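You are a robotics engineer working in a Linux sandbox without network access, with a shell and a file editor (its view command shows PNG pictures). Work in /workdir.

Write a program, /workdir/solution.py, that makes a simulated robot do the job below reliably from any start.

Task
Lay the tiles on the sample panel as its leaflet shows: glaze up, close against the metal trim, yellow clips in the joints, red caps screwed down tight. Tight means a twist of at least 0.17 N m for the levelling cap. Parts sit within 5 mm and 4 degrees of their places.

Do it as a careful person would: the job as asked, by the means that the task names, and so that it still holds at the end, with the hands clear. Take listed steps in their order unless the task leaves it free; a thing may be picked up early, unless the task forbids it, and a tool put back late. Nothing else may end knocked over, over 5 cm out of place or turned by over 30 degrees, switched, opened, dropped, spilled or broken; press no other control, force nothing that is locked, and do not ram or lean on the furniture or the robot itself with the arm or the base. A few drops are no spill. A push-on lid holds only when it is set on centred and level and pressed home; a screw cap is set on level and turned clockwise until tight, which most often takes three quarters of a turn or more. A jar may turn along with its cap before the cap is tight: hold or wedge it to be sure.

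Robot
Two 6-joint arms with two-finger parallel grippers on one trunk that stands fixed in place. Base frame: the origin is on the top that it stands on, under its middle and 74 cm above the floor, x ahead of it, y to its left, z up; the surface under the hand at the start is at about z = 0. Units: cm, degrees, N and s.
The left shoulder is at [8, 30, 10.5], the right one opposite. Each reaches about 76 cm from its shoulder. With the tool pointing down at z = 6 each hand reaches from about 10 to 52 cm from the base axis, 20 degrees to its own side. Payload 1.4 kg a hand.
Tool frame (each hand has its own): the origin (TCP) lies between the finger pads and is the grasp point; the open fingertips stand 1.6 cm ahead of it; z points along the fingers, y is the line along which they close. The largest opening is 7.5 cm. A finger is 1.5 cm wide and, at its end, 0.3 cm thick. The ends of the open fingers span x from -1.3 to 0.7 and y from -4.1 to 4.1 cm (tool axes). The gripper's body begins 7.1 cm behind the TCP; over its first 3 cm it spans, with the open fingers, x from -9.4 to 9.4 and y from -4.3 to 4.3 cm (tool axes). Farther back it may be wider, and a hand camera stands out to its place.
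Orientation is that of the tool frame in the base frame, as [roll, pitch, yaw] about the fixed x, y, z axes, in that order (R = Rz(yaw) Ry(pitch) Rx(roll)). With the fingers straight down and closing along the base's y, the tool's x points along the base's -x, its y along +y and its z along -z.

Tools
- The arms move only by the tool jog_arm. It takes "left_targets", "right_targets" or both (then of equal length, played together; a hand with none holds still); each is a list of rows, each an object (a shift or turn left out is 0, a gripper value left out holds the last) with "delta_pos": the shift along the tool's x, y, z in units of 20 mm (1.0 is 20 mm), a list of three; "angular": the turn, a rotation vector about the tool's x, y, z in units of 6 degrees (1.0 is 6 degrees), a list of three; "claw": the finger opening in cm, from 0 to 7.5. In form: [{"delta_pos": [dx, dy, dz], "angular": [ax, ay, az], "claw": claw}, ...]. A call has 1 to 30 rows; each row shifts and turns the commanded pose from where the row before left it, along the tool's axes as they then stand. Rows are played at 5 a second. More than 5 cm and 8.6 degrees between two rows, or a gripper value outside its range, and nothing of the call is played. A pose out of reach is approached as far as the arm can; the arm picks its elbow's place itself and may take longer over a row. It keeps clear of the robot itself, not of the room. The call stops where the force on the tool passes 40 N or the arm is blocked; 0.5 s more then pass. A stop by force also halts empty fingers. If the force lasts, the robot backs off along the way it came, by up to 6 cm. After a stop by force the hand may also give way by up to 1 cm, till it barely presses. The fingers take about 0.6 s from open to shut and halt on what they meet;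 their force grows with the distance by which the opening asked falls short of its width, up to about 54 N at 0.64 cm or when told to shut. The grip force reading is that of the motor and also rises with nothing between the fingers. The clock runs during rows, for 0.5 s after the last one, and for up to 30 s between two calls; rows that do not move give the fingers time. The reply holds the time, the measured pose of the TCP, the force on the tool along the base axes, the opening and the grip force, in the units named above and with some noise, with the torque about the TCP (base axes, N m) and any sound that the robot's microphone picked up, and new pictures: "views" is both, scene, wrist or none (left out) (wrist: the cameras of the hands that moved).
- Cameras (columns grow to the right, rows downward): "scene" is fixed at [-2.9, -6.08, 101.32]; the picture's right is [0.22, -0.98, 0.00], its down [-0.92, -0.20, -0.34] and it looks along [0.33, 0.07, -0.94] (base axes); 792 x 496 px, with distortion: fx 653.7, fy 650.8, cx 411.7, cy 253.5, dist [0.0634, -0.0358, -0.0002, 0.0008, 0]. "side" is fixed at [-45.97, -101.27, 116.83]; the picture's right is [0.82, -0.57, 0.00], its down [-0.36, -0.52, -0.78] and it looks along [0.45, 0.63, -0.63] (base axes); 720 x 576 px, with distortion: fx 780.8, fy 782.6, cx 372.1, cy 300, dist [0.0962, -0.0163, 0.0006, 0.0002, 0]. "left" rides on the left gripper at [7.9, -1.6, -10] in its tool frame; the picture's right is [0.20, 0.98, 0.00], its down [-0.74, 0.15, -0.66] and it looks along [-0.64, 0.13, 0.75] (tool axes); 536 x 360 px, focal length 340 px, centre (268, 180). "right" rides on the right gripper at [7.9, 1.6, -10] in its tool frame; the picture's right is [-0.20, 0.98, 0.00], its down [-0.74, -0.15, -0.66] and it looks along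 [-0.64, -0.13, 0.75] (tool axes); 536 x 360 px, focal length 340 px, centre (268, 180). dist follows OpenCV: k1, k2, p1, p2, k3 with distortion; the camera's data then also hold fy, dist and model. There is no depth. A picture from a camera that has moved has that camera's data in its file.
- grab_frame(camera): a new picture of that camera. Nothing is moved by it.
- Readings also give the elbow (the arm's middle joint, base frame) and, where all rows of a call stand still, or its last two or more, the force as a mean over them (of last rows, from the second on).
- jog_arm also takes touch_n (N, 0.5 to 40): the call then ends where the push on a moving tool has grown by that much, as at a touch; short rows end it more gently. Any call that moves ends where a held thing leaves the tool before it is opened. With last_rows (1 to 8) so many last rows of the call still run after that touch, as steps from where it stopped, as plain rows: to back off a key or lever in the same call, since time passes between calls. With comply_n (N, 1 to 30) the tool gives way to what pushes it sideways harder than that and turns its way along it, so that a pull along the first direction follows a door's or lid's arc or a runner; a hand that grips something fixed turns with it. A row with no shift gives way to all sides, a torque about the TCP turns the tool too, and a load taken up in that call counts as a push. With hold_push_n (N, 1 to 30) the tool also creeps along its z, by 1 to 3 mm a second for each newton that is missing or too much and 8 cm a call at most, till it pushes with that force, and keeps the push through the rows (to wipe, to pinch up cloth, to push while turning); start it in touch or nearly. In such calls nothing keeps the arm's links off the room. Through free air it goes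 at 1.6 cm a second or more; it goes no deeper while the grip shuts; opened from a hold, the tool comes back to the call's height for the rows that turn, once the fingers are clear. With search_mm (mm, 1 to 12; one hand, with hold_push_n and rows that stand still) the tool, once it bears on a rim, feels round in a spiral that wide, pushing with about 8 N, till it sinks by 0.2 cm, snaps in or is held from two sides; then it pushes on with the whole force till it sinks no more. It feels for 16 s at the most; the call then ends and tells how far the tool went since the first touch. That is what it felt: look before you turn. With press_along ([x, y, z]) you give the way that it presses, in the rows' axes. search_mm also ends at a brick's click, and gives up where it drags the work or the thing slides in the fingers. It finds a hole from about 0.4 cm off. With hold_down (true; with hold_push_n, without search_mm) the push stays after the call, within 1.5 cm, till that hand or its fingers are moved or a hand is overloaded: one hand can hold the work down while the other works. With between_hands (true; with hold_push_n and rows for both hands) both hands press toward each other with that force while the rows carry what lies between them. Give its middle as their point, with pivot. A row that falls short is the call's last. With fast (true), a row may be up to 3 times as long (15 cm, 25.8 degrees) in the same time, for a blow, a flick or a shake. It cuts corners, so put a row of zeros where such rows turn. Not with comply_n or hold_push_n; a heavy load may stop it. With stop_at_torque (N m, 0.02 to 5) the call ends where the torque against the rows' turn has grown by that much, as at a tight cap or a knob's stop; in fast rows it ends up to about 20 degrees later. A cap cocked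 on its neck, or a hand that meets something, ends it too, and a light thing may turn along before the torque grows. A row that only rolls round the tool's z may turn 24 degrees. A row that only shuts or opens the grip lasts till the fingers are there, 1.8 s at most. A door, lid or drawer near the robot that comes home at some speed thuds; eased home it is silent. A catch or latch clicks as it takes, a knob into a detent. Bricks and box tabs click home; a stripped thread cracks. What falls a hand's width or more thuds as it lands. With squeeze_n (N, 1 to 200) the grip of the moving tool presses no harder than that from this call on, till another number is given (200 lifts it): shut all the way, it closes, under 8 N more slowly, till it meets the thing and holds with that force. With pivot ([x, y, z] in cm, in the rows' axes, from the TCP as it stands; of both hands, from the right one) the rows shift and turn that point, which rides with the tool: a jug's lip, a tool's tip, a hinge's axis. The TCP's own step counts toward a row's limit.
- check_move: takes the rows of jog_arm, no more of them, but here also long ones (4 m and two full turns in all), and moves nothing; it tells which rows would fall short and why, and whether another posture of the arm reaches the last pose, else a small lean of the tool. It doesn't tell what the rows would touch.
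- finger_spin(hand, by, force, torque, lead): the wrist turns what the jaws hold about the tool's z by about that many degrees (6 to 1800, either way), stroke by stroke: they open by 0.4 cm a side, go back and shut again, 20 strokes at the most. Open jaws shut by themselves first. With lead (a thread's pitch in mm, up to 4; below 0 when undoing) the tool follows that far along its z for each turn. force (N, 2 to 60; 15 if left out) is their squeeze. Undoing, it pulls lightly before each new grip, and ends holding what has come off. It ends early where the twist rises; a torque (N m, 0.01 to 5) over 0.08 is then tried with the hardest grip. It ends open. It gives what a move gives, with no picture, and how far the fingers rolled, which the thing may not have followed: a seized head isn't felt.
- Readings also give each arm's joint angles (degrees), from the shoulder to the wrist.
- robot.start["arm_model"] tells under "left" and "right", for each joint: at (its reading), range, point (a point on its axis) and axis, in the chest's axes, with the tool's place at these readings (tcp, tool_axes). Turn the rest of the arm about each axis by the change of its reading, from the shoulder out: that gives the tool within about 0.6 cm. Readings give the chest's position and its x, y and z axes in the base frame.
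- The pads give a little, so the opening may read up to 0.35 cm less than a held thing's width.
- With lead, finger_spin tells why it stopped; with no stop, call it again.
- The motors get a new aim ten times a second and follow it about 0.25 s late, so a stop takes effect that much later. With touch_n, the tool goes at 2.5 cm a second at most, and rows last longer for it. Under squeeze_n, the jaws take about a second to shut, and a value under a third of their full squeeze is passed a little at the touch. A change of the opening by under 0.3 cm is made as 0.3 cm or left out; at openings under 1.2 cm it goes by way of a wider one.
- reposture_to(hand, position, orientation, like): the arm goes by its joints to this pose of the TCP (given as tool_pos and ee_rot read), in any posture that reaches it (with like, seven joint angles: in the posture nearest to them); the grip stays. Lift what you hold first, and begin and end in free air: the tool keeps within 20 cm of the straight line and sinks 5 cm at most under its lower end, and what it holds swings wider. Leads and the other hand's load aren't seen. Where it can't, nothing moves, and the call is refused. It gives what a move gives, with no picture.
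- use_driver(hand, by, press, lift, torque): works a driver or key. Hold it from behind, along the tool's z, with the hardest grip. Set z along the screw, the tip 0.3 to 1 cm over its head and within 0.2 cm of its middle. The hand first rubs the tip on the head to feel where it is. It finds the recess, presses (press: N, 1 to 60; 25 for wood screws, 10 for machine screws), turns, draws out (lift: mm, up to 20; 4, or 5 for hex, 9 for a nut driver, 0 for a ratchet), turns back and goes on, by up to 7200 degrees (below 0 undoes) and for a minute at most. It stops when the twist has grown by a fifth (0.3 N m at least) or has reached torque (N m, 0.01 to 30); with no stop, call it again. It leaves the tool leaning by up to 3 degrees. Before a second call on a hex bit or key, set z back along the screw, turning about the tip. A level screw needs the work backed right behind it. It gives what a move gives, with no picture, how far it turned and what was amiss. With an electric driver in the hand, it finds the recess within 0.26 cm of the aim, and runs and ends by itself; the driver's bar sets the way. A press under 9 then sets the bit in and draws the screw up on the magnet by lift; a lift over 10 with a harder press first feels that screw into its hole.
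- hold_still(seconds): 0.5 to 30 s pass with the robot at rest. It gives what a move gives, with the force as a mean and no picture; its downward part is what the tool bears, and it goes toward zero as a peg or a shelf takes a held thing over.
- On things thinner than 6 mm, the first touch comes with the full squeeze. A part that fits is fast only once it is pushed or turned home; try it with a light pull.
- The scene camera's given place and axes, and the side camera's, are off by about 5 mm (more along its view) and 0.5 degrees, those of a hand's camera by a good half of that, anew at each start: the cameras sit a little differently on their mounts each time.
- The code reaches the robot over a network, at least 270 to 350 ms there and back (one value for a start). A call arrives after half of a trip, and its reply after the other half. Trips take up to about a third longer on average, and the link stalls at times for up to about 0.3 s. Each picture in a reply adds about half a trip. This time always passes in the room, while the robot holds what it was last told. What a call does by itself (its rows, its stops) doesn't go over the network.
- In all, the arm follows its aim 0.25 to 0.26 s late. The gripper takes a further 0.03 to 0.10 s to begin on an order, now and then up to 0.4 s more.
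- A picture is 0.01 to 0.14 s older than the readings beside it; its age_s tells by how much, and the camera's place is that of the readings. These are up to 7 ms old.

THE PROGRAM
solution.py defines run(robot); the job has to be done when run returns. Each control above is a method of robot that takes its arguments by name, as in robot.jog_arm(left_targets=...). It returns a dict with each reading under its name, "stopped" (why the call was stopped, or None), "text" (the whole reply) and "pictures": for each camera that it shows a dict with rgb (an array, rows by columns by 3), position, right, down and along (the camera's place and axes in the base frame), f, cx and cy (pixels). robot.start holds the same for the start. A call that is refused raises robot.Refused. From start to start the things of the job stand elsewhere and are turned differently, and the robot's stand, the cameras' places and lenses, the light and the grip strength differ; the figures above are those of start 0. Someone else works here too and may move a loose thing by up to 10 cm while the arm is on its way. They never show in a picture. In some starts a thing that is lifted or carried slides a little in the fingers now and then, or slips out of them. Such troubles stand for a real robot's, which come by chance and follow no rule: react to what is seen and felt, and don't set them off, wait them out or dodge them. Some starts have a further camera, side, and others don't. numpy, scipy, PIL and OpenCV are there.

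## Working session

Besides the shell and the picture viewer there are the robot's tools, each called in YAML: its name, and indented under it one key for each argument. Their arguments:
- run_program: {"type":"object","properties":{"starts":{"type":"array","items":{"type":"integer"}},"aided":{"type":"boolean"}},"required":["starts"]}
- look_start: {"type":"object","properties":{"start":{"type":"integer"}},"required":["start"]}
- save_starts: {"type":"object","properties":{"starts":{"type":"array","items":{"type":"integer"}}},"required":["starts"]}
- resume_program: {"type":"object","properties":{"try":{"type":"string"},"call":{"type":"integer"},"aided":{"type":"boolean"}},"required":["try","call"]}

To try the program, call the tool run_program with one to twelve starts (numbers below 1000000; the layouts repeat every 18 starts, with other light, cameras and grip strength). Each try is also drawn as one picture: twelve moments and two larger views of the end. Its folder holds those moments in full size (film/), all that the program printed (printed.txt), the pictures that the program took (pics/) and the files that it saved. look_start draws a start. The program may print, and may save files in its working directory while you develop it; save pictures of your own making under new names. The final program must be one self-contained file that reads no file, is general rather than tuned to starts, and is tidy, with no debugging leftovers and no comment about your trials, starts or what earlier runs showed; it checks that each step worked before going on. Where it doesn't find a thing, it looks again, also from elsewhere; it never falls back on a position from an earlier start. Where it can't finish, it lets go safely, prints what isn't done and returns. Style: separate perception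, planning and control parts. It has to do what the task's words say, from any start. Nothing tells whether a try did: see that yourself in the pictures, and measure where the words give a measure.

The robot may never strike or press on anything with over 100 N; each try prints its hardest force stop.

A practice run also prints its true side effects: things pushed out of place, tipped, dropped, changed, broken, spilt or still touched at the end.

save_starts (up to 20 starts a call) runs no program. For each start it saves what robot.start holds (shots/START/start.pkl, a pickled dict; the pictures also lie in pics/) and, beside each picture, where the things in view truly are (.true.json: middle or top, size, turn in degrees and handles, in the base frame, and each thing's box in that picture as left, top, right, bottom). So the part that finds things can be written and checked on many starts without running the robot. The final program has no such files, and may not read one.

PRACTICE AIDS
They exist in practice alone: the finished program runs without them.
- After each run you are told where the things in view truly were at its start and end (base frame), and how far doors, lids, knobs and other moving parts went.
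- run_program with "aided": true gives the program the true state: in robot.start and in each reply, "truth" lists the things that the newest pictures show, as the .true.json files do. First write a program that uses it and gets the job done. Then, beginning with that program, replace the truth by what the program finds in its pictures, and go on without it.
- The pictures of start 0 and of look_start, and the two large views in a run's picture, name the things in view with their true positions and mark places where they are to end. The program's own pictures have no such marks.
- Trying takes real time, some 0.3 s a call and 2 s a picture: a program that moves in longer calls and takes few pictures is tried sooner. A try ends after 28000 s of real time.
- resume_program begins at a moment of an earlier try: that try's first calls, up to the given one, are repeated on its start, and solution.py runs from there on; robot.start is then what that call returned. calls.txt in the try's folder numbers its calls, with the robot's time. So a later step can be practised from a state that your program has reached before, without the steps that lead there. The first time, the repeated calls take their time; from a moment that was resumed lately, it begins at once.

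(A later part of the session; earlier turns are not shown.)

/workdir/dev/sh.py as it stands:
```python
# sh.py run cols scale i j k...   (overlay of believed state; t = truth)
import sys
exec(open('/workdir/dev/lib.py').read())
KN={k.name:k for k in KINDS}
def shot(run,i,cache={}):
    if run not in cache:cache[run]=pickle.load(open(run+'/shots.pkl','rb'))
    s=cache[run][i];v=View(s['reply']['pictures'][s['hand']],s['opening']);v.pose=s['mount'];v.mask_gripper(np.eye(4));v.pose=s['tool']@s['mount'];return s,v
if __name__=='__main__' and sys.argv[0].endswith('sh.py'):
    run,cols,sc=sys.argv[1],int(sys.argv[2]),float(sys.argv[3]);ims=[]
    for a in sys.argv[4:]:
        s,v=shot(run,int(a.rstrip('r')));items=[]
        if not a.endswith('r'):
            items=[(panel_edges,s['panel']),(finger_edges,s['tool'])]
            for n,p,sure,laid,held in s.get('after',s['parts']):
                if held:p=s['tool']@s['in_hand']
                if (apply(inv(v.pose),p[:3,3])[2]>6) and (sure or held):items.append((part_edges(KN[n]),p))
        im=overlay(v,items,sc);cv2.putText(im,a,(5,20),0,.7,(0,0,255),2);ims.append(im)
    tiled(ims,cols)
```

```bash
cd /workdir && cat src/40_state*
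```

```text
# ======================================================================================
# Perception: what is known of the arms and the bench
# ======================================================================================

class Setback(Exception):
    """A step did not work; it may be tried again after a new look."""


class Calibration:
    """A Kalman filter over the panel's place and over what each arm's readings miss: for each
    joint an offset and a give under the hand's weight, a shift of the arm's base, a misfit of the
    hand on the wrist, and a small drift of the tool that fades as it travels. Its frame is the
    scene camera's base frame."""

    OFFSETS, GIVES, BASE, WRIST, DRIFT = slice(0, 6), slice(6, 12), slice(12, 15), slice(15, 21), slice(21, 27)
    ARM = {"left": np.arange(27), "right": np.arange(27, 54)}
    PANEL = np.arange(54, 57)
    GIVE = np.array([0, 0.01, 0.02, 0.075, 0.08, 0.05]) * DEG
    DRIFT_SPREAD = np.r_[[0.1] * 3, [0.25 * DEG] * 3]
    HAND_MASS_AT, USUAL_LEVERS = (-3, 0, -10), np.array([0, 35, 24, 0, 0, 0])

    def __init__(self, start):
        self.chains = {hand: Chain(start, hand) for hand in HANDS}
        arm = np.r_[np.zeros(6), self.GIVE, np.zeros(15)]
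        doubt = np.r_[np.array([0.7, 0.6, 0.6, 2.5, 2, 2]) * DEG, 0.3 * self.GIVE + 0.01 * DEG, 1.3, 1.3, 0.3,
                      [0.15] * 3, [0.3 * DEG] * 3, self.DRIFT_SPREAD]
        self.state = np.r_[arm, arm, np.zeros(3)]
        self.covariance = np.diag(np.r_[doubt, doubt, np.zeros(3)] ** 2)
        self.last_seen_from = {hand: np.eye(4) for hand in HANDS}

    def panel(self, state=None):
        x, y, yaw = (self.state if state is None else state)[self.PANEL]
        return flat_pose((x, y, 0), yaw)

    def place_panel(self, pose):
        self.state[self.PANEL] = pose[0, 3], pose[1, 3], yaw_of(pose)
        self.covariance[self.PANEL] = self.covariance[:, self.PANEL] = 0
        self.doubt_panel(0.4, 1.2 * DEG)

    def doubt_panel(self, shift, turn):
        """Allows for the panel having slid, and having turned about its middle."""
        swing = turn * np.r_[np.cross(EZ, -self.panel()[:3, :3] @ PANEL_MIDDLE)[:2], 1]
        self.covariance[np.ix_(self.PANEL, self.PANEL)] += np.diag([shift ** 2, shift ** 2, 0]) + np.outer(swing, swing)

    def bends(self, hand, angles, state=None):
        """By how much the joints truly stand off these readings."""
        arm = (self.state if state is None else state)[self.ARM[hand]]
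        pose, points, axes = self.chains[hand].forward(angles)
        levers = self.chains[hand].jacobian(make_pose(apply(pose, self.HAND_MASS_AT)), points, axes)[2]
        return arm[self.OFFSETS] - arm[self.GIVES] * (levers + self.USUAL_LEVERS)

    def tool(self, hand, angles, reading=None, state=None):
        """The tool's true pose at these joint readings; its own reading is finer than theirs."""
        arm, chain = (self.state if state is None else state)[self.ARM[hand]], self.chains[hand]
        pose = chain.forward(angles + self.bends(hand, angles, state))[0]
        if reading is not None:
            pose = pose @ inv(chain.forward(angles)[0]) @ reading
        return shifted(nudged(pose @ nudged(np.eye(4), arm[self.WRIST]), arm[self.DRIFT]), arm[self.BASE])

    def angles_for(self, hand, tool, seed=None):
        """The joint readings at which the tool is truly at this pose, limits aside, or None."""
        arm = self.state[self.ARM[hand]]
        flange = nudged(shifted(tool, -arm[self.BASE]), -arm[self.DRIFT]) @ inv(nudged(np.eye(4), arm[self.WRIST]))
        true = self.chains[hand].inverse(flange, seed)
        return None if true is None else true - self.bends(hand, true - self.bends(hand, true))

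    def arrive(self, hand, reading):
        """Lets the drift fade for the way that the tool has come since its last look."""
        way = step_between(self.last_seen_from[hand], reading)
        kept = 0.95 * np.exp(-norm(way[:3]) / 20 - norm(way[3:]) / (70 * DEG))
        drift = self.ARM[hand][self.DRIFT]
        self.state[drift] *= kept
        self.covariance[drift] *= kept
        self.covariance[:, drift] *= kept
        self.covariance[drift, drift] += (1 - kept ** 2) * self.DRIFT_SPREAD ** 2
        self.last_seen_from[hand] = reading

    def slopes(self, hand, angles):
        """How the panel's pose, as seen from the hand, changes with each part of the state."""
        tool, panel = self.tool(hand, angles), self.panel()
        slopes = np.zeros((6, len(self.state)))
        for i in np.r_[self.ARM[hand], self.PANEL]:
            state = self.state.copy()
            state[i] += 1e-5
            slopes[:, i] = step_between(panel, tool @ inv(self.tool(hand, angles, None, state)) @ self.panel(state)) / 1e-5
        return slopes

    def expected_spread(self, slopes):
        return slopes @ self.covariance @ slopes.T

    def surprise(self, slopes, seen):
        step = step_between(self.panel(), seen)
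        return step @ np.linalg.solve(self.expected_spread(slopes), step)

    def absorb(self, hand, angles, slopes, fit):
        """Takes in a fit of the panel that was made with the expected spread as its prior."""
        expected, tool = self.expected_spread(slopes), self.tool(hand, angles)
        gain = self.covariance @ slopes.T @ inv(expected)
        for _ in range(3):
            self.state += gain @ step_between(tool @ inv(self.tool(hand, angles)) @ self.panel(), fit.pose)
        self.covariance -= gain @ (expected - fit.covariance) @ gain.T
        self.covariance = (self.covariance + self.covariance.T) / 2


class Part:
    """A tile, clip or cap. It is sure once a hand's camera has measured its pose."""

    def __init__(self, kind, pose, sure=False):
        self.kind, self.pose, self.sure = kind, pose, sure
        self.slot, self.held = None, False

    @property
    def middle(self):
        return apply(self.pose, self.kind.middle)

    @property
    def loose(self):
        return self.slot is None and not self.held


class Bench:
    """Where the board, the panel and the parts are."""

    def __init__(self, calibration):
        self.calibration, self.board, self.parts = calibration, np.eye(4), []

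    @property
    def panel(self):
        return self.calibration.panel()

    def loose(self, kind):
        return [part for part in self.parts if part.kind is kind and part.loose]

    def carry_along(self, former_panel):
        """Moves what lies on the panel with it, after the panel's pose has changed."""
        for part in self.parts:
            if part.slot is not None:
                part.pose = self.panel @ inv(former_panel) @ part.pose

    def in_work_area(self, places):
        local = (np.asarray(places)[..., :2] - self.board[:2, 3]) @ self.board[:2, :2]
        return ((local > BOARD[0][:2] - (26, 6)) & (local < BOARD[1][:2] + (5, 6))).all(-1)

    def on_panel(self, point, margin=0.0):
        local = apply(inv(self.panel), point)[:2]
        return bool((local > PANEL_LOW[:2] - margin).all() and (local < PANEL_HIGH[:2] + margin).all())

    def on_rack(self, part):
        """Whether a tile lies squarely on a rack."""
        local = inv(self.board) @ part.pose
        return (part.kind.shape == "tile" and abs(local[0, 1]) < 0.12 and np.abs(local[1, 3] - np.array(RACKS)).min() < 1.5
                and np.abs(local[0, 3] - np.array(RACK_PLACES)).min() < 1.5)

    def offset(self, slot, part):
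        """How far a part is off a slot, in the panel's frame: its shift and its turn."""
        local = inv(self.panel) @ part.pose
        return local[:3, 3] - slot.pose[:3, 3], (yaw_of(local) + np.pi / 2) % np.pi - np.pi / 2

    def faces(self, but=None):
        """The boxes on whose top a part may lie."""
        boxes = [(self.board, *size) for size in (BOARD, *RAILS)]
        boxes += [(self.panel, *size) for size in (*TRIMS, (PANEL_LOW, np.r_[PANEL_HIGH[:2], RIB_TOP]))]
        return boxes + [(part.pose, *standing(TILE)) for part in self.parts
                        if part.kind.shape == "tile" and part is not but and part.sure and not part.held]

    def heights(self, places, but=None):
        """The height of the topmost face at each place."""
        places = np.asarray(places, np.float32)[..., :2]
        heights = np.zeros(places.shape[:-1], np.float32)
        for pose, low, high in self.faces(but):
            local = (places - pose[:2, 3]) @ pose[:2, :2]
            inside = ((local > low[:2]) & (local < high[:2])).all(-1)
            heights = np.maximum(heights, inside * (pose[2, 3] + high[2] + local @ pose[2, :2]))
        return heights

    def levels_near(self, pose, kind, but=None):
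        """The heights of the faces that a part at about this pose may stand on."""
        levels = np.unique(self.heights(apply(pose, footprint(kind)), but).round(2))
        return [*levels, *[SLAB_TOP] * (kind is CLIP and self.on_panel(pose[:3, 3]))]

    def resting_steps(self, tile, steps):
        """Completes level steps from a tile's flat pose with the rise and tilt at which it would rest."""
        pose, points = flat_pose(tile.pose[:3, 3], yaw_of(tile.pose)), footprint(tile.kind)
        arms = (points @ pose[:3, :3].T)[None]
        turns = steps[:, 5, None, None]
        heights = self.heights(pose[:3, 3] + steps[:, None, :3] + np.cos(turns) * arms + np.sin(turns) * np.cross(EZ, arms), tile)
        slopes = np.array(list(itertools.product((0, -5, 5, -10, 10, -16, 16, -24, 24, -32, 32),
                                                 (0, -3, 3, -6, 6, -9, 9, -12, 12, -16, 16, -20, 20)))) * DEG
        middles = np.array([(heights - (points[:, :2] @ np.sin(slope)).astype(np.float32)).max(1) for slope in slopes])
        best = (middles + 0.3 * norm(slopes, axis=1)[:, None]).argmin(0)
        tilts = np.c_[slopes[best, 1], -slopes[best, 0], 0 * best] @ pose[:3, :3].T
        rises = middles[best, np.arange(len(steps))] - pose[2, 3]
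        return pose, steps + np.c_[np.outer(rises, EZ), tilts]

    def blockers(self, but=None, panel=None):
        """The boxes that may hide something from a camera, if need be with the panel at another pose."""
        move = np.eye(4) if panel is None else panel @ inv(self.panel)
        boxes = [(move @ self.panel, *size) for size in (*TRIMS, (PANEL_LOW + 0.15, PANEL_HIGH - 0.15))]
        for part in self.parts:
            if part is not but and (part.sure or part.kind.shape == "tile"):
                pose = part.pose if part.held else move @ part.pose
                boxes += [(pose, low - 0.04, high + 0.04) for low, high in part.kind.boxes]
        return boxes

    def note(self, kind, pose, sure):
        """Enters a loose part, in place of one of its kind that was thought to be about there."""
        middle = apply(pose, kind.middle)
        near = [part for part in self.loose(kind) if norm((part.middle - middle)[:2]) < 2.2]
        if not near:
            self.parts.append(Part(kind, pose, sure))
            return self.parts[-1]
        part = min(near, key=lambda part: norm(part.middle - middle))
        turned = kind.shape == "tile" and abs(part.pose[:3, 0] @ pose[:3, 1]) > 0.12
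        if sure or turned or not part.sure or norm((part.middle - middle)[:2]) > 1.5:
            part.pose, part.sure = pose, sure
        return part


class Eyes:
    """Takes pictures and keeps the calibration and the bench up to date with them."""

    HELD_SPREAD = {"tile": spread((0.5, 0.1, 0.12), np.array([2, 3, 1.2]) * DEG),
                   "clip": spread((0.3, 0.15, 0.15), np.array([1, 1.5, 1.5]) * DEG),
                   "cap": spread((0.4, 0.12, 0.2), np.array([2.5, 5, 1]) * DEG)}

    def __init__(self, link, bench):
        self.link, self.bench, self.calibration = link, bench, bench.calibration
        pictures = link.robot.start["pictures"]
        self.given_mounts = {hand: inv(link.tools[hand]) @ View(pictures[hand]).pose for hand in HANDS}
        self.mounts, self.finger_views = dict(self.given_mounts), {hand: [] for hand in HANDS}

    def learn_mount(self, arm, picture):
        view = View(picture, arm.opening)
        view.pose = self.given_mounts[arm.hand]
        self.finger_views[arm.hand].append(view)
        mount = camera_mount(self.finger_views[arm.hand])
        if mount is not None:
            self.mounts[arm.hand] = mount

    def look(self, arm, learn_mount=False):
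        """A hand's view, posed on the bench. Measures the part in the hand and the panel on the way."""
        picture = self.link.picture(arm.hand)
        if learn_mount:
            self.learn_mount(arm, picture)
        view = View(picture, arm.opening)
        view.pose = self.mounts[arm.hand]
        view.mask_gripper(np.eye(4))
        if arm.load is not None:
            self.measure_load(arm, view)
        self.calibration.arrive(arm.hand, arm.reading)
        view.pose = arm.tool @ self.mounts[arm.hand]
        view.shows_panel = self.measure_panel(arm, view)
        if arm.load is not None:
            arm.load.pose = view.pose @ inv(self.mounts[arm.hand]) @ arm.in_hand
        return view

    def measure_load(self, arm, view):
        kind = arm.load.kind
        edges, doubt = part_edges(kind), self.HELD_SPREAD[kind.shape]
        fit = fit_part(view, kind, arm.in_hand, doubt, reach=8)
        if fit.share < 0.85 or kind.shape == "tile":
            steps = step_grid((2.4, 0.2), None, (0.8, 0.2), None, (16 * DEG, 2 * DEG), None)
            start = search_edges(view, edges, arm.in_hand, steps)
            other = fit_part(view, kind, start, doubt, reach=6)
            fit = other if other.merit > fit.merit + 12 else fit
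        if fit.share < 0.5 or fit.agreed < 15:
            raise Setback(f"the {kind.name} is not seen in the hand")
        arm.in_hand = fit.pose
        view.load_fit = fit  #dev

    def measure_panel(self, arm, view):
        """Fits the panel if enough of it shows, and corrects the calibration and the view's pose."""
        calibration, former = self.calibration, self.bench.panel
        if arm.load is not None:
            arm.load.pose = arm.tool @ arm.in_hand
        points = apply(former, np.vstack([edge[0] for edge in panel_edges(view, former)]))
        shown = (view.shows(points) & ~hidden(view.pose[:3, 3], points, self.bench.blockers())).sum()
        if shown < 30:
            return False
        slopes = calibration.slopes(arm.hand, arm.angles)
        expected = calibration.expected_spread(slopes)
        wide = expected + spread(1.0, 1.5 * DEG)

        def fit_from(start, doubt):
            return fit_edges([view], panel_edges, former, doubt, self.bench.blockers(panel=start), start)

        def merit(fit):
            return fit.merit - 2 * min(calibration.surprise(slopes, fit.pose), 35)

        fits = [fit_from(former, expected)]
        if fits[0].share < 0.9 and shown >= 70:
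            steps = step_grid((1.2, 0.3), (1.6, 0.08), None, None, None, None)
            fits.append(fit_from(search_edges(view, panel_edges, former, steps, self.bench.blockers(), span=2), wide))
        if max(fit.share for fit in fits) < 0.8 and shown >= 70:
            parts = [apply(part.pose, piece) for part in self.bench.parts if not part.loose for piece in part.kind.pieces]
            start = search_panel(view, former, view.cover(parts, 4))
            fits += [] if start is None else [fit_from(start, wide)]
        best, slides, along_ribs = max(fits, key=merit), np.arange(-3.5, 3.5, 0.04), former[:3, 0]
        offsets = slides + (best.pose - former)[:3, 3] @ along_ribs
        scores = slide_scores(view, best.pose, slides, self.bench.blockers(panel=best.pose))
        slide = slides[np.argmax(scores - np.minimum(offsets ** 2 / (along_ribs @ expected[:3, :3] @ along_ribs), 16))]
        if abs(slide) > 0.25:
            best = fit_from(best.pose @ make_pose(slide * EX), wide)
        view.panel_fit = best  #dev
        if best.share < 0.62 + 0.25 * np.exp(-best.agreed / 60) or best.agreed < (25 if best is fits[0] else 60):
            return False
        if calibration.surprise(slopes, best.pose) > 30:
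            calibration.doubt_panel(1.0, 3 * DEG)
        calibration.absorb(arm.hand, arm.angles, slopes, fit_from(best.pose, calibration.expected_spread(slopes)))
        self.bench.carry_along(former)
        view.pose = arm.tool @ self.mounts[arm.hand]
        return True

    def shown_share(self, view, part, pose=None):
        """How much of a part's outline lies in the free part of the view."""
        pose = part.pose if pose is None else pose
        points = apply(pose, np.vstack([edge[0] for edge in part_edges(part.kind)(view, pose)]))
        return (view.shows(points) & ~hidden(view.pose[:3, 3], points, self.bench.blockers(part))).mean()

    def settled(self, view, part, fit):
        """The fit with the part flat on the face under it, if that suits the picture as well."""
        level = min(self.bench.levels_near(fit.pose, part.kind, part), key=lambda level: abs(level - fit.pose[2, 3]))
        if tilt_of(fit.pose) > (3 if part.kind.shape == "tile" else 9) * DEG or abs(level - fit.pose[2, 3]) > 0.7:
            return fit
        flat = flat_pose(view.on_level(view.project(fit.pose[:3, 3]), level), yaw_of(fit.pose))
        doubt = spread((0.5, 0.5, 0.03 if view.shows_panel else 0.1), np.array([0.3, 0.3, 5]) * DEG)
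        other = fit_part(view, part.kind, flat, doubt, self.bench.blockers(part), reach=4)
        return other if other.agreed >= 0.85 * fit.agreed else fit

    def measure(self, view, part):
        """Measures a loose part that is about where it is thought to be."""
        blockers, within = self.bench.blockers(part), 0.75 if part.sure else 2.0
        turn = None if part.kind is CAP else (6 * DEG, 1.5 * DEG) if part.sure else (10 * DEG, 2 * DEG)
        start, steps = part.pose, step_grid(*[(within, 0.15 if part.sure else 0.2)] * 2, None, None, None, turn)
        if part.kind.shape == "tile" and not part.sure:
            start, steps = self.bench.resting_steps(part, steps)
        start = search_edges(view, part_edges(part.kind, blockers), start, steps, blockers)
        fit = fit_part(view, part.kind, start, spread((0.5, 0.5, 0.3), np.array([3, 3, 5]) * DEG), blockers)
        fit = self.settled(view, part, fit)
        view.part_fit = fit  #dev
        if fit.share < 0.6 or fit.agreed < 25:
            return False
        part.pose, part.sure = fit.pose, True
        return True

    def locate(self, view, part, within):
        """Measures a part that stands level on the panel, up to so far along the panel's axes from
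        where it is thought to be. Gives the deviations that remain along these axes."""
        blockers, axes = self.bench.blockers(part), np.kron(np.eye(2), self.bench.panel[:3, :3])
        turn = None if part.kind is CAP else (6 * DEG, 1.5 * DEG)
        steps = step_grid(*[(distance, 0.12) for distance in within], None, None, turn) @ axes.T
        doubt = axes @ spread(0.02 + 0.7 * np.array(within), np.array([0.1, 0.1, 5]) * DEG) @ axes.T
        starts = part.pose, search_edges(view, part_edges(part.kind, blockers), part.pose, steps, blockers)
        fit = max((fit_part(view, part.kind, start, doubt, blockers, reach=5) for start in starts), key=lambda fit: fit.merit)
        view.part_fit = fit  #dev
        if fit.share < 0.55 or fit.agreed < 12:
            return np.full(3, np.inf)
        part.pose = flat_pose(np.r_[fit.pose[:2, 3], (fit if within[2] else part).pose[2, 3]], yaw_of(fit.pose))
        return np.sqrt(np.diag(axes.T @ fit.covariance @ axes)[:3])

    def unexplained(self, view, kind, margin):
        """The kind's colour in the view, without the parts that are laid or held."""
        mask = colour_mask(view, kind)
        for part in self.bench.parts:
            if part.kind is kind and not part.loose:
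                mask &= ~silhouette(view, kind, part.pose, margin)
        return mask

    def grounded(self, view, place):
        """Follows the ray through a place to 1.3 cm over the face under it. Gives that face's point."""
        pixel = view.project(place)
        for level in (TILE_TOP, RIB_TOP, RACK_TOP, BOARD_TOP, 0.0):
            place = view.on_level(pixel, level + 1.3)
            if self.bench.heights(place) > level - 0.3:
                break
        return place - 1.3 * EZ

    def detect(self, view):
        """Measures each loose clip and cap that a hand's view shows whole."""
        for kind in (CLIP, CAP):
            for patch, place, area in blobs(view, self.unexplained(view, kind, 6), 2.0):
                if not (1.5 < area < 40 and norm(place - view.pose[:3, 3]) < 27 and self.bench.in_work_area(place)):
                    continue
                place = self.grounded(view, place)
                near = min(self.bench.loose(kind), key=lambda part: norm(part.middle - place), default=None)
                near = near if near is not None and norm((near.middle - place)[:2]) < 3 else Part(kind, np.eye(4))
                fit, quality = fit_blob(view, kind, patch, place[2], self.bench.blockers(near))
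                if quality > 0.78 and self.shown_share(view, near, fit.pose) > 0.8:
                    self.bench.note(kind, self.settled(view, near, fit).pose, True)

    def scene(self, picture, arms):
        view = View(picture)
        for arm in arms:
            view.free[view.cover(arm.hulls())] = 0
        return view

    def find_panel(self, view, anew):
        """Takes the panel's pose from the scene picture, anew or if it is clearly no longer where it was."""
        pose, quality = find_panel(view)
        former = self.bench.panel
        if anew and quality < 0.2:
            raise Setback("the panel is not seen")
        if anew or quality > 0.3 and norm(apply(pose, PANEL_MIDDLE) - apply(former, PANEL_MIDDLE)) > 2.5:
            self.calibration.place_panel(pose)
            self.bench.carry_along(former)

    def find_loose_parts(self, view):
        """Makes the list of loose parts agree with the scene picture."""
        bench, found = self.bench, []
        for kind in KINDS:
            missing = kind.count - sum(part.kind is kind and not part.loose for part in bench.parts)
            poses = self.loose_tiles(view, kind) if kind.shape == "tile" else self.loose_patches(view, kind)
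            seen = [bench.note(kind, pose, False) for pose in itertools.islice(poses, missing + (kind.shape != "tile"))]
            found += seen + [part for part in bench.loose(kind) if part not in seen][:max(0, missing - len(set(seen)))]
        bench.parts = [part for part in bench.parts if part in found or not part.loose]

    def loose_tiles(self, view, kind):
        def allowed(places):
            inside = self.bench.in_work_area(places)
            for part in self.bench.parts:
                if part.kind is kind and part.slot is not None:
                    inside &= (np.abs((places - part.pose[:2, 3]) @ part.pose[:2, :2]) > (2.2, 5)).any(2)
            return inside

        for pose in find_tiles(view, kind, allowed):
            known = min(self.bench.loose(kind), key=lambda part: norm(part.middle - pose[:3, 3]), default=None)
            known = known if known is not None and norm((known.middle - pose[:3, 3])[:2]) < 2.2 else None
            level = np.percentile(self.bench.heights(apply(pose, footprint(kind)), known), 90)
            yield shifted(pose, view.on_level(view.project(pose[:3, 3] + TILE[2] * EZ), level + TILE[2]) - TILE[2] * EZ - pose[:3, 3])

    def loose_patches(self, view, kind):
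        places = [self.grounded(view, place) for _, place, area in blobs(view, self.unexplained(view, kind, 4), 1.5)
                  if 2.2 < area < 30 and self.bench.in_work_area(place)]
        return map(make_pose, sorted(places, key=lambda place: norm(place - apply(self.bench.board, PANEL_MIDDLE - 12 * EX))))
```

```bash
cd /workdir && sed -n 95,194p src/10_geometry.py; cat dev/x1.py; cat dev/hist.py; cat dev/lg.sh; ls runs | tail -20
```

```text
    return make_pose(point - turn @ point, turn)


def spread(shift, turn):
    """The covariance of a pose from its deviations along and about the three axes."""
    return np.diag(np.r_[np.broadcast_to(shift, 3), np.broadcast_to(turn, 3)] ** 2)


def box(low, high):
    return np.array(list(itertools.product(*zip(low, high))), float)


def ring(radius, height, count=40):
    angles = np.linspace(0, 2 * np.pi, count, endpoint=False)
    return np.c_[radius * np.cos(angles), radius * np.sin(angles), np.full(count, height)]


def along(first, second, count):
    """Points spread along a segment, and its direction at each."""
    first, second = np.array(first, float), np.array(second, float)
    share = (np.arange(count)[:, None] + 0.5) / count
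    return first + share * (second - first), np.tile(unit(second - first), (count, 1))


class Chain:
    """The six joints of one arm (angles in radians)."""

    MARGINS = np.array([(6, -6), (6, -6), (28, -8), (3, -3), (12, -12), (4, -4)])

    def __init__(self, start, hand):
        model = start["arm_model"][hand]
        chest = make_pose(start["chest position"], squared_up(np.array(start["chest axes"]).T))
        self.used = [i for i, axis in enumerate(model["axis"]) if norm(axis) > 0.5]
        self.rest = np.array(model["at"])[self.used] * DEG
        self.low, self.high = ((np.array(model["range"])[self.used] + self.MARGINS) * DEG).T
        self.points = apply(chest, np.array(model["point"])[self.used])
        self.axes = unit(np.array(model["axis"])[self.used]) @ chest[:3, :3].T
        self.tool = chest @ make_pose(model["tcp"], squared_up(np.array(model["tool_axes"]).T))
        self.base = self.points[0]

    def forward(self, angles):
        """The tool's pose, and a point on each joint's axis with that axis."""
        turn, shift = np.eye(3), np.zeros(3)
        points, axes = np.empty((6, 3)), np.empty((6, 3))
        for i in range(6):
            points[i], axes[i] = turn @ self.points[i] + shift, turn @ self.axes[i]
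            turn = turn @ rotation(self.axes[i] * (angles[i] - self.rest[i]))
            shift = points[i] - turn @ self.points[i]
        return make_pose(shift, turn) @ self.tool, points, axes

    @staticmethod
    def jacobian(pose, points, axes):
        arm = pose[:3, 3] - points
        sweep = axes[:, [1, 2, 0]] * arm[:, [2, 0, 1]] - axes[:, [2, 0, 1]] * arm[:, [1, 2, 0]]
        return np.hstack([sweep, axes]).T

    def seed(self, pose):
        reach, rest = pose[:2, 3] - self.base[:2], self.tool[:2, 3] - self.base[:2]
        swing = np.arctan2(reach[1], reach[0]) - np.arctan2(rest[1], rest[0])
        roll = yaw_of(pose @ inv(self.tool)) - swing
        angles = self.rest.copy()
        angles[0] += swing * self.axes[0, 2]
        angles[5] += ((roll + np.pi) % (2 * np.pi) - np.pi) * self.axes[5, 2]
        return angles

    def inverse(self, pose, seed=None):
        """Joint angles for a pose with the elbow up, limits aside; None if it is too far."""
        angles = self.seed(pose) if seed is None else np.array(seed)
        weight = np.array([1, 1, 1, 20, 20, 20.0])
        for _ in range(14):
            now, points, axes = self.forward(angles)
            error = step_between(now, pose) * weight
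            if norm(error) < 2e-3:
                return angles
            jacobian = self.jacobian(now, points, axes) * weight[:, None]
            change = np.linalg.solve(jacobian.T @ jacobian + 0.3 * np.eye(6), jacobian.T @ error)
            angles = angles + change * min(1, 0.45 / np.abs(change).max())
            angles[2] = max(angles[2], self.low[2] - 8 * DEG)
        return None

    def nearest(self, pose, seed):
        """Joint angles within the limits that reach a pose's place, and its turn as far as they can."""
        angles, weight = np.clip(seed, self.low, self.high), np.array([1, 1, 1, 2, 2, 2.0])
        for _ in range(12):
            now, points, axes = self.forward(angles)
            error = step_between(now, pose) * weight
            jacobian = self.jacobian(now, points, axes) * weight[:, None]
            for _ in range(2):
                change = np.linalg.solve(jacobian.T @ jacobian + 0.2 * np.eye(6), jacobian.T @ error)
                jacobian[:, (angles <= self.low) & (change < 0) | (angles >= self.high) & (change > 0)] = 0
            angles = np.clip(angles + change * min(1, 0.3 / max(np.abs(change).max(), 1e-9)), self.low, self.high)
            if np.abs(change).max() < 1e-4:
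                break
        return angles

    def slack(self, angles):
        """How far the joint nearest to its limit is from it."""
        return np.minimum(angles - self.low, self.high - angles).min()


def run(robot):
    job=make_job(robot)
    try:
        try:
            if not RESUME:job.persist(job.prepare);checkpoint('prepared')
            for slot in job.slots:
                if not slot.done:job.persist(job.fill,slot)
        except Setback as s:print('Giving up',s)
        job.leave();print('done',sum(s.done for s in job.slots))
    except Exception:P_(traceback.format_exc())
    dump()
# hist.py run : true places of laid parts (panel frame) whenever they change
import pickle,sys,numpy as np
tr=pickle.load(open('/workdir/runs/%s/trace.pkl'%sys.argv[1],'rb'))
a=int(sys.argv[2]) if len(sys.argv)>2 else 0;b=int(sys.argv[3]) if len(sys.argv)>3 else 99999
NOM={}
for r in range(3):
    for c in range(2):NOM['T%d%s'%(r+1,'LR'[c])]=(-2.6-5.3*r,-7.6-15.3*c,3.9)
for r in range(2):
    for c in range(2):
        y=(-4.6,-10.6,-19.9,-25.9)[2*c+r];NOM['c%d%s'%(r+1,'LR'[c])]=(-5.25-5.3*r,y,5.1)
last={};pan=None
for n,ctl,k,r,cm in tr:
    th=r.get('truth')
    if not th:continue
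    if isinstance(th,dict):th=th.get('things',[])
    pn=[t for t in th if 'panel' in t['name']];o=[]
    if pn:
        p=(*pn[0]['centre'][:2],pn[0]['yaw'])
        if p!=pan:o.append('PANEL %.1f %.1f %d'%p)
        pan=p
    if pan is None:continue
    w=np.radians(pan[2]+90);R=np.array([[np.cos(w),-np.sin(w)],[np.sin(w),np.cos(w)]])
    for t in th:
        kind='T' if 'brick' in t['name'] else 'c' if 'clip' in t['name'] else None
        if not kind:continue
        l=np.r_[(np.array(t['centre'][:2])-pan[:2])@R-(8.6,15.3),t['centre'][2]]
        for nm,q in NOM.items():
            if nm[0]==kind and np.linalg.norm(l-q)<(2 if kind=="T" else 2.9):
                v='%.1f %.1f %d'%(*(l-q)[:2]+0.001,(t['yaw']-pan[2]+90)%180-90)+(' tilt%d'%t['tilt'] if t['tilt'] else '')
                if last.get(nm)!=v:o.append(nm+'('+v.replace('-0.0','0').replace('0.0','0')+')')
                last[nm]=v
    if o and a<=n<=b:print(n,' '.join(o))
print('END',' '.join(k+'('+v.replace('-0.0','0').replace('0.0','0')+')' for k,v in sorted(last.items())))
#!/bin/bash
# lg.sh run [first_call [last_call]]: compact log
awk -v a=${2:-0} -v b=${3:-99999} '{n=substr($1,2)+0; if(n>=a&&n<=b)print}' /workdir/runs/$1/log.txt | grep -v "look#[0-9]* . panel [^|R]*$" | grep -v "look#[0-9]* .$" | sed -e 's/panel [^R]* | held/held/' -e 's/ yaw \(-\?[0-9]*\) tilt 0/ \1/' | cut -c1-${W:-170}
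015_start3
016_start0
017_start0
018_start0
019_start0
020_start0
021_start0
022_start0
023_start1
023_start10
023_start13
023_start14
023_start2
023_start3
023_start4
023_start5
023_start6
023_start7
023_start8
023_start9
```

```bash
cd /workdir && cat dev/hook.py; cat dev/off.py; cat dev/tr.py; cat dev/mt.py | head -50
```

```text
# ---- dev hook ----
import pickle,os,time,traceback,sys,types,base64,zlib
np.set_printoptions(precision=2,suppress=True,linewidth=220)
SHOTS=[];JOB=[None];CALLS=[0];TRACE=[]
def T_():return JOB[0].link.readings.get('time',0)
LOG=[]
def P_(*a):LOG.append(' '.join(('[%d %.0f] '%(CALLS[0],T_())+' '.join(map(str,a))).split()).replace('[ ','[').replace(' ]',']'))
def sdeg(s):return np.r_[s[:3],s[3:]/DEG]
def truth_local(reply,kind,guess):
    th=reply.get('truth') or []
    if isinstance(th,dict):th=th.get('things',[])
    pn=[t for t in th if 'panel' in t['name']]
    if pn:JOB[0].tp=flat_pose((*pn[0]['centre'][:2],0),(pn[0]['yaw']+90)*DEG)@make_pose((8.6,15.3,0))
    c=[t for t in th if kind.name.split()[0] in t['name']]
    if not c or not hasattr(JOB[0],'tp'):return ''
    L=[apply(inv(JOB[0].tp),t['centre']) for t in c];g=apply(inv(JOB[0].bench.panel)@guess,(0,0,kind.corners[:,2].max()/2))
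    i=int(np.argmin([norm(l-g) for l in L]));return 'est-true %s true %s yaw %.0f tilt %d'%(g-L[i],L[i],c[i]['yaw'],c[i]['tilt'])
_call=Link.call
def call(self,control,**k):
    CALLS[0]+=1;cm={h:a.command for h,a in JOB[0].arms.items()};r=_call(self,control,**k)
    if r.get('stopped'):P_('STOP',r['stopped'])
    TRACE.append((CALLS[0],control,k,{a:b for a,b in r.items() if a not in('pictures',)},cm))
    if r.get('pictures'):self.last=r
    return r
Link.call=call
_look=Eyes.look
def look(self,arm,**k):
    before=arm.tool;ih=arm.in_hand.copy();rec=dict(hand=arm.hand,before=before,in_hand0=ih,load=arm.load and arm.load.kind.name,panel0=self.bench.panel,parts=[(p.kind.name,p.pose.copy(),p.sure,p.slot is not None,p.held) for p in self.bench.parts])
    try:v=_look(self,arm,**k)
    finally:
        rec.update(call=CALLS[0],reply=self.link.last,opening=arm.opening,mount=self.mounts.get(arm.hand),tool=arm.tool,panel=self.bench.panel,in_hand=arm.in_hand,angles=arm.angles,reading=arm.reading);SHOTS.append(rec)
    rec['after']=rec['parts'];f=getattr(v,'panel_fit',None);o='look#%d %s'%(len(SHOTS)-1,arm.hand[0])
    if f:o+=' panel %d/%d %s corr %s'%(f.agreed,f.looked,'' if v.shows_panel else 'REJ',sdeg(step_between(inv(rec['panel0'])@before,inv(self.bench.panel)@arm.tool)))
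    if arm.load is not None:o+=' | held %d/%d d %s %s'%(v.load_fit.agreed,v.load_fit.looked,sdeg(step_between(ih,arm.in_hand)),truth_local(self.link.last,arm.load.kind,arm.load.pose))
    P_(o);return v
Eyes.look=look
_measure=Eyes.measure
def measure(self,view,part,*a,**k):
    b=part.pose;ok=_measure(self,view,part,*a,**k);f=view.part_fit;SHOTS[-1]['after']=[(p.kind.name,p.pose.copy(),p.sure,p.slot is not None,p.held) for p in self.bench.parts]
    P_('  measure',part.kind.name,ok,'%d/%d'%(f.agreed,f.looked),'d',sdeg(step_between(b,f.pose)),truth_local(self.link.last,part.kind,f.pose),'tilt %.0f'%(tilt_of(f.pose)/DEG));return ok
Eyes.measure=measure
_locate=Eyes.locate
def locate(self,view,part,*a,**k):
    b=part.pose;sd=_locate(self,view,part,*a,**k);f=view.part_fit;SHOTS[-1]['after']=[(p.kind.name,p.pose.copy(),p.sure,p.slot is not None,p.held) for p in self.bench.parts];e=JOB[0].bench.offset(part.slot,part)
    P_('  locate',part.kind.name,'sd',sd,'%d/%d'%(f.agreed,f.looked),'d',step_between(b,f.pose)[:2],truth_local(self.link.last,part.kind,f.pose),'ERR %s %.1f'%(e[0][:3 if part.kind is CAP else 2],e[1]/DEG));return sd
Eyes.locate=locate
_note=Bench.note
def note(self,kind,pose,sure):
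    if sure:P_('  detect',kind.name,pose[:3,3],'tilt %.0f'%(tilt_of(pose)/DEG),truth_local(JOB[0].link.last,kind,pose))
    return _note(self,kind,pose,sure)
Bench.note=note
_adv=Arm.advance
def advance(self,tool,d,*a,**k):
    r=_adv(self,tool,d,*a,**k);P_('  advance short %.2f'%r,'lag',sdeg(step_between(self.reading,self.command)),'F',self.link.readings[self.hand+'_ft_force']);return r
Arm.advance=advance
_relax=Arm.relax
def relax(self,*a,**k):
    P_('  relax lag',sdeg(step_between(self.reading,self.command)),'F',self.link.readings[self.hand+'_ft_force'],'load at',(inv(JOB[0].bench.panel)@self.tool@self.in_hand)[:3,3]);return _relax(self,*a,**k)
Arm.relax=relax
_print=print
def print(*a,**k):P_('PRINT',*a)
_strain=Screwing.strain
def strain(self,*a):
    h=self.heading;r=_strain(self,*a);P_('  strain from %.0f to %.0f turned %.0f peak %.2f'%(h/DEG,self.heading/DEG,self.turned/DEG,r));return r
Screwing.strain=strain
_fill=Job.fill
def fill(self,slot):
    _fill(self,slot);checkpoint(str(slot))
Job.fill=fill
_take=Job.take
def take(self,arm,part,grip,rel):
    P_('take',part.kind.name,arm.hand,part.pose[:3,3],'lean %.0f'%(-np.arcsin(grip.pose[2,0])/DEG),'w',grip.width);return _take(self,arm,part,grip,rel)
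Job.take=take
_aside=Job.put_aside
def put_aside(self,arm,h):
    p=arm.load;_aside(self,arm,h);P_('put aside',p.kind.name,p.pose[:3,3],'tilt %.0f'%(tilt_of(p.pose)/DEG))
Job.put_aside=put_aside
_flp=Eyes.find_loose_parts
def flp(self,view):
    _flp(self,view);P_('scan',' '.join('%s%s(%.0f,%.0f,%.1f)'%(p.kind.name[:2],'' if p.sure else '?',*p.pose[:3,3]) for p in self.bench.parts if p.loose))
Eyes.find_loose_parts=flp
def state_of(job):
    b=job.bench;c=b.calibration
    return dict(calls=CALLS[0],state=c.state,cov=c.covariance,seen=c.last_seen_from,board=b.board,mounts=job.eyes.mounts,given=job.eyes.given_mounts,readings={k:v for k,v in job.link.readings.items() if k not in('pictures','truth')},
      parts=[(KINDS.index(p.kind),{k:v for k,v in vars(p).items() if k not in('kind','slot')},job.slots.index(p.slot) if p.slot else None) for p in b.parts],
      slots=[{k:v for k,v in vars(s).items() if k not in('kind','part','pose','under')} for s in job.slots],
      arms={h:(a.command,a.trim,b.parts.index(a.load) if a.load else None,a.in_hand) for h,a in job.arms.items()},
      start={k:job.link.robot.start[k] for k in('arm_model','chest position','chest axes')} if not hasattr(job,'start0') else job.start0)
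def restore(job,d):
    b=job.bench;c=b.calibration;CALLS[0]=d['calls'];job.start0=d['start'];job.eyes.given_mounts=d['given']
    c.state,c.covariance,c.last_seen_from,b.board,job.eyes.mounts=d['state'],d['cov'],d['seen'],d['board'],d['mounts']
    for s,v in zip(job.slots,d['slots']):vars(s).update(v)
    for k,v,s in d['parts']:
        p=Part(KINDS[k],v['pose']);vars(p).update(v);b.parts.append(p)
        if s is not None:p.slot=job.slots[s];p.slot.part=p;p.slot.done=d['slots'][s].get('done',True)
    for h,(cm,tr,l,ih) in d['arms'].items():
        a=job.arms[h];a.command,a.trim,a.in_hand=cm,tr,ih;a.load=None if l is None else b.parts[l]
def checkpoint(name):
    P_('== checkpoint',name);pickle.dump(state_of(JOB[0]),open('ck_%03d.pkl'%CALLS[0],'wb'))
def make_job(robot):
    d=pickle.loads(zlib.decompress(base64.b64decode(RESUME))) if RESUME else None
    if d:
        for k,v in d['start'].items():robot.start[k]=v
        if 'left' not in (robot.start.get('pictures') or {}) or 'right' not in robot.start['pictures']:
            robot.start['pictures']={h:dict(rgb=np.zeros((9,9,3)),f=1,cx=0,cy=0,right=EX,down=EY,along=EZ,position=EX) for h in HANDS}
        for k,v in d['readings'].items():robot.start.setdefault(k,v)
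    job=JOB[0]=Job(robot);job.link.last=robot.start
    if d:restore(job,d)
    return job
def dump():
    open('log.txt','w').write('\n'.join(LOG)+'\n');_print('\n'.join(l[:150] for l in LOG[-1:]));pickle.dump(SHOTS,open('shots.pkl','wb'));pickle.dump(TRACE,open('trace.pkl','wb'))
# offline job from a checkpoint
exec(open('/workdir/dev/lib.py').read())
RESUME=None
exec(open('/workdir/dev/hook.py').read())
def offline(ck):
    global RESUME
    RESUME=base64.b64encode(zlib.compress(open(ck,'rb').read())).decode()
    return make_job(types.SimpleNamespace(start={}))
print=_print
def at_shot(run,i):
    """job with the last checkpoint's calibration and the parts as they were after shot i"""
    import glob
    s=pickle.load(open('/workdir/runs/%s/shots.pkl'%run,'rb'))[i]
    ck=[f for f in sorted(glob.glob('/workdir/runs/%s/ck_*.pkl'%run)) if int(f[-7:-4])<=s['call']][-1]
    job=offline(ck);b=job.bench;b.calibration.state[Calibration.PANEL]=s['panel'][0,3],s['panel'][1,3],yaw_of(s['panel'])
    b.parts=[]
    for sl in job.slots:sl.part=None
    for n,p,su,laid,h in s['after']:
        q=Part({k.name:k for k in KINDS}[n],p,su);q.held=h;b.parts.append(q)
        if laid:
            sl=min((x for x in job.slots if x.kind is q.kind),key=lambda x:norm((b.panel@x.pose-p)[:3,3]));sl.part,q.slot=q,sl
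        if h:a=job.arms[s['hand']];a.load,a.in_hand=q,s['in_hand']
    job.link.take_in(s['reply'])
    return job,s
# tr.py run first last : motion trace; command change vs reading change
import pickle,sys,numpy as np
exec(open('/workdir/dev/lib.py').read())
T=pickle.load(open(sys.argv[1]+'/trace.pkl','rb'));a,b=int(sys.argv[2]),int(sys.argv[3])
def rd(r,h):
    e=np.array(r[h+'_ee_rot'])*DEG;return make_pose(r[h+'_tool_pos'],rotation(e[2]*EZ)@rotation(e[1]*EY)@rotation(e[0]*EX))
cmd={}
for e in T:
    n,c,k,r=e[:4]
    h=[x for x in('left','right') if x+'_targets' in k or k.get('hand')==x]
    if not h:
        if a<=n<=b:print(n,c,k)
        continue
    h=h[0];rows=k.get(h+'_targets',[])
    if h+'_tool_pos' not in r:continue
    if h not in cmd:cmd[h]=rd(r,h)
    else:
        for w in rows:cmd[h]=cmd[h]@make_pose(np.array(w.get('delta_pos',[0,0,0]))*2.,rotation(np.array(w.get('angular',[0,0,0]))*6*DEG))
    if len(e)>4 and e[4] is not None and rows:
        cmd[h]=e[4][h]
        for w in rows:cmd[h]=cmd[h]@make_pose(np.array(w.get('delta_pos',[0,0,0]))*2.,rotation(np.array(w.get('angular',[0,0,0]))*6*DEG))
    if a<=n<=b:
        s=step_between(rd(r,h),cmd[h])
        print(n,c[:6],h[0],len(rows),{x:y for x,y in k.items() if 'targets' not in x} or '',rows and rows[0].get('claw',''),'t',r['time'],r[h+'_tool_pos'],r[h+'_ee_rot'],'lag',s[:3],(s[3:]/DEG).round(1),'F',r[h+'_ft_force'],'T',r[h+'_torque'],'w',r[h+'_grip_width'],r[h+'_grasp_force'],r['stopped'] or '')
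        if len(sys.argv)>4:print('   ',[l for l in r['text'].split('\n') if not l.startswith(('left_','right_','time','chest','left joints','right joints'))])
# mt.py cols scale run:shot[:p] ...  edge matches of laid parts (and panel with :p), of loose sure parts with :l
import sys
exec(open('/workdir/dev/sh.py').read().split("if __name__")[0])
ims=[]
for a in sys.argv[3:]:
    a=a.split(':');s,v=shot('runs/'+a[0],int(a[1]));mode=a[2] if len(a)>2 else ''
    parts=[(KN[n],s['tool']@s['in_hand'] if h else p,laid,h,su) for n,p,su,laid,h in s.get('after',s['parts'])];parts=[q for q in parts if q[2] or q[3] or ('l' in mode and q[4])]
    def bl(but):return [(s['panel'],*t) for t in TRIMS]+[(q[1],lo-.04,hi+.04) for q in parts if q is not but for lo,hi in q[0].boxes]
    def edges(view,_):
        out=[]
        for q in parts+([None] if 'p' in mode else []):
            pose=s['panel'] if q is None else q[1];b=bl(q)
            if apply(inv(v.pose),pose[:3,3])[2]<5 and q is not None:continue
            for P,D,c in (panel_edges if q is None else part_edges(q[0],b))(view,pose):
                W=apply(pose,P);k=~hidden(view.pose[:3,3],W,b);out.append((W[k],(D@pose[:3,:3].T)[k],c))
        return out
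    im=matches(v,edges,np.eye(4),(),float(sys.argv[2]));cv2.putText(im,':'.join(a),(5,20),0,.6,(0,0,255),2);ims.append(im)
tiled(ims,int(sys.argv[1]))
```

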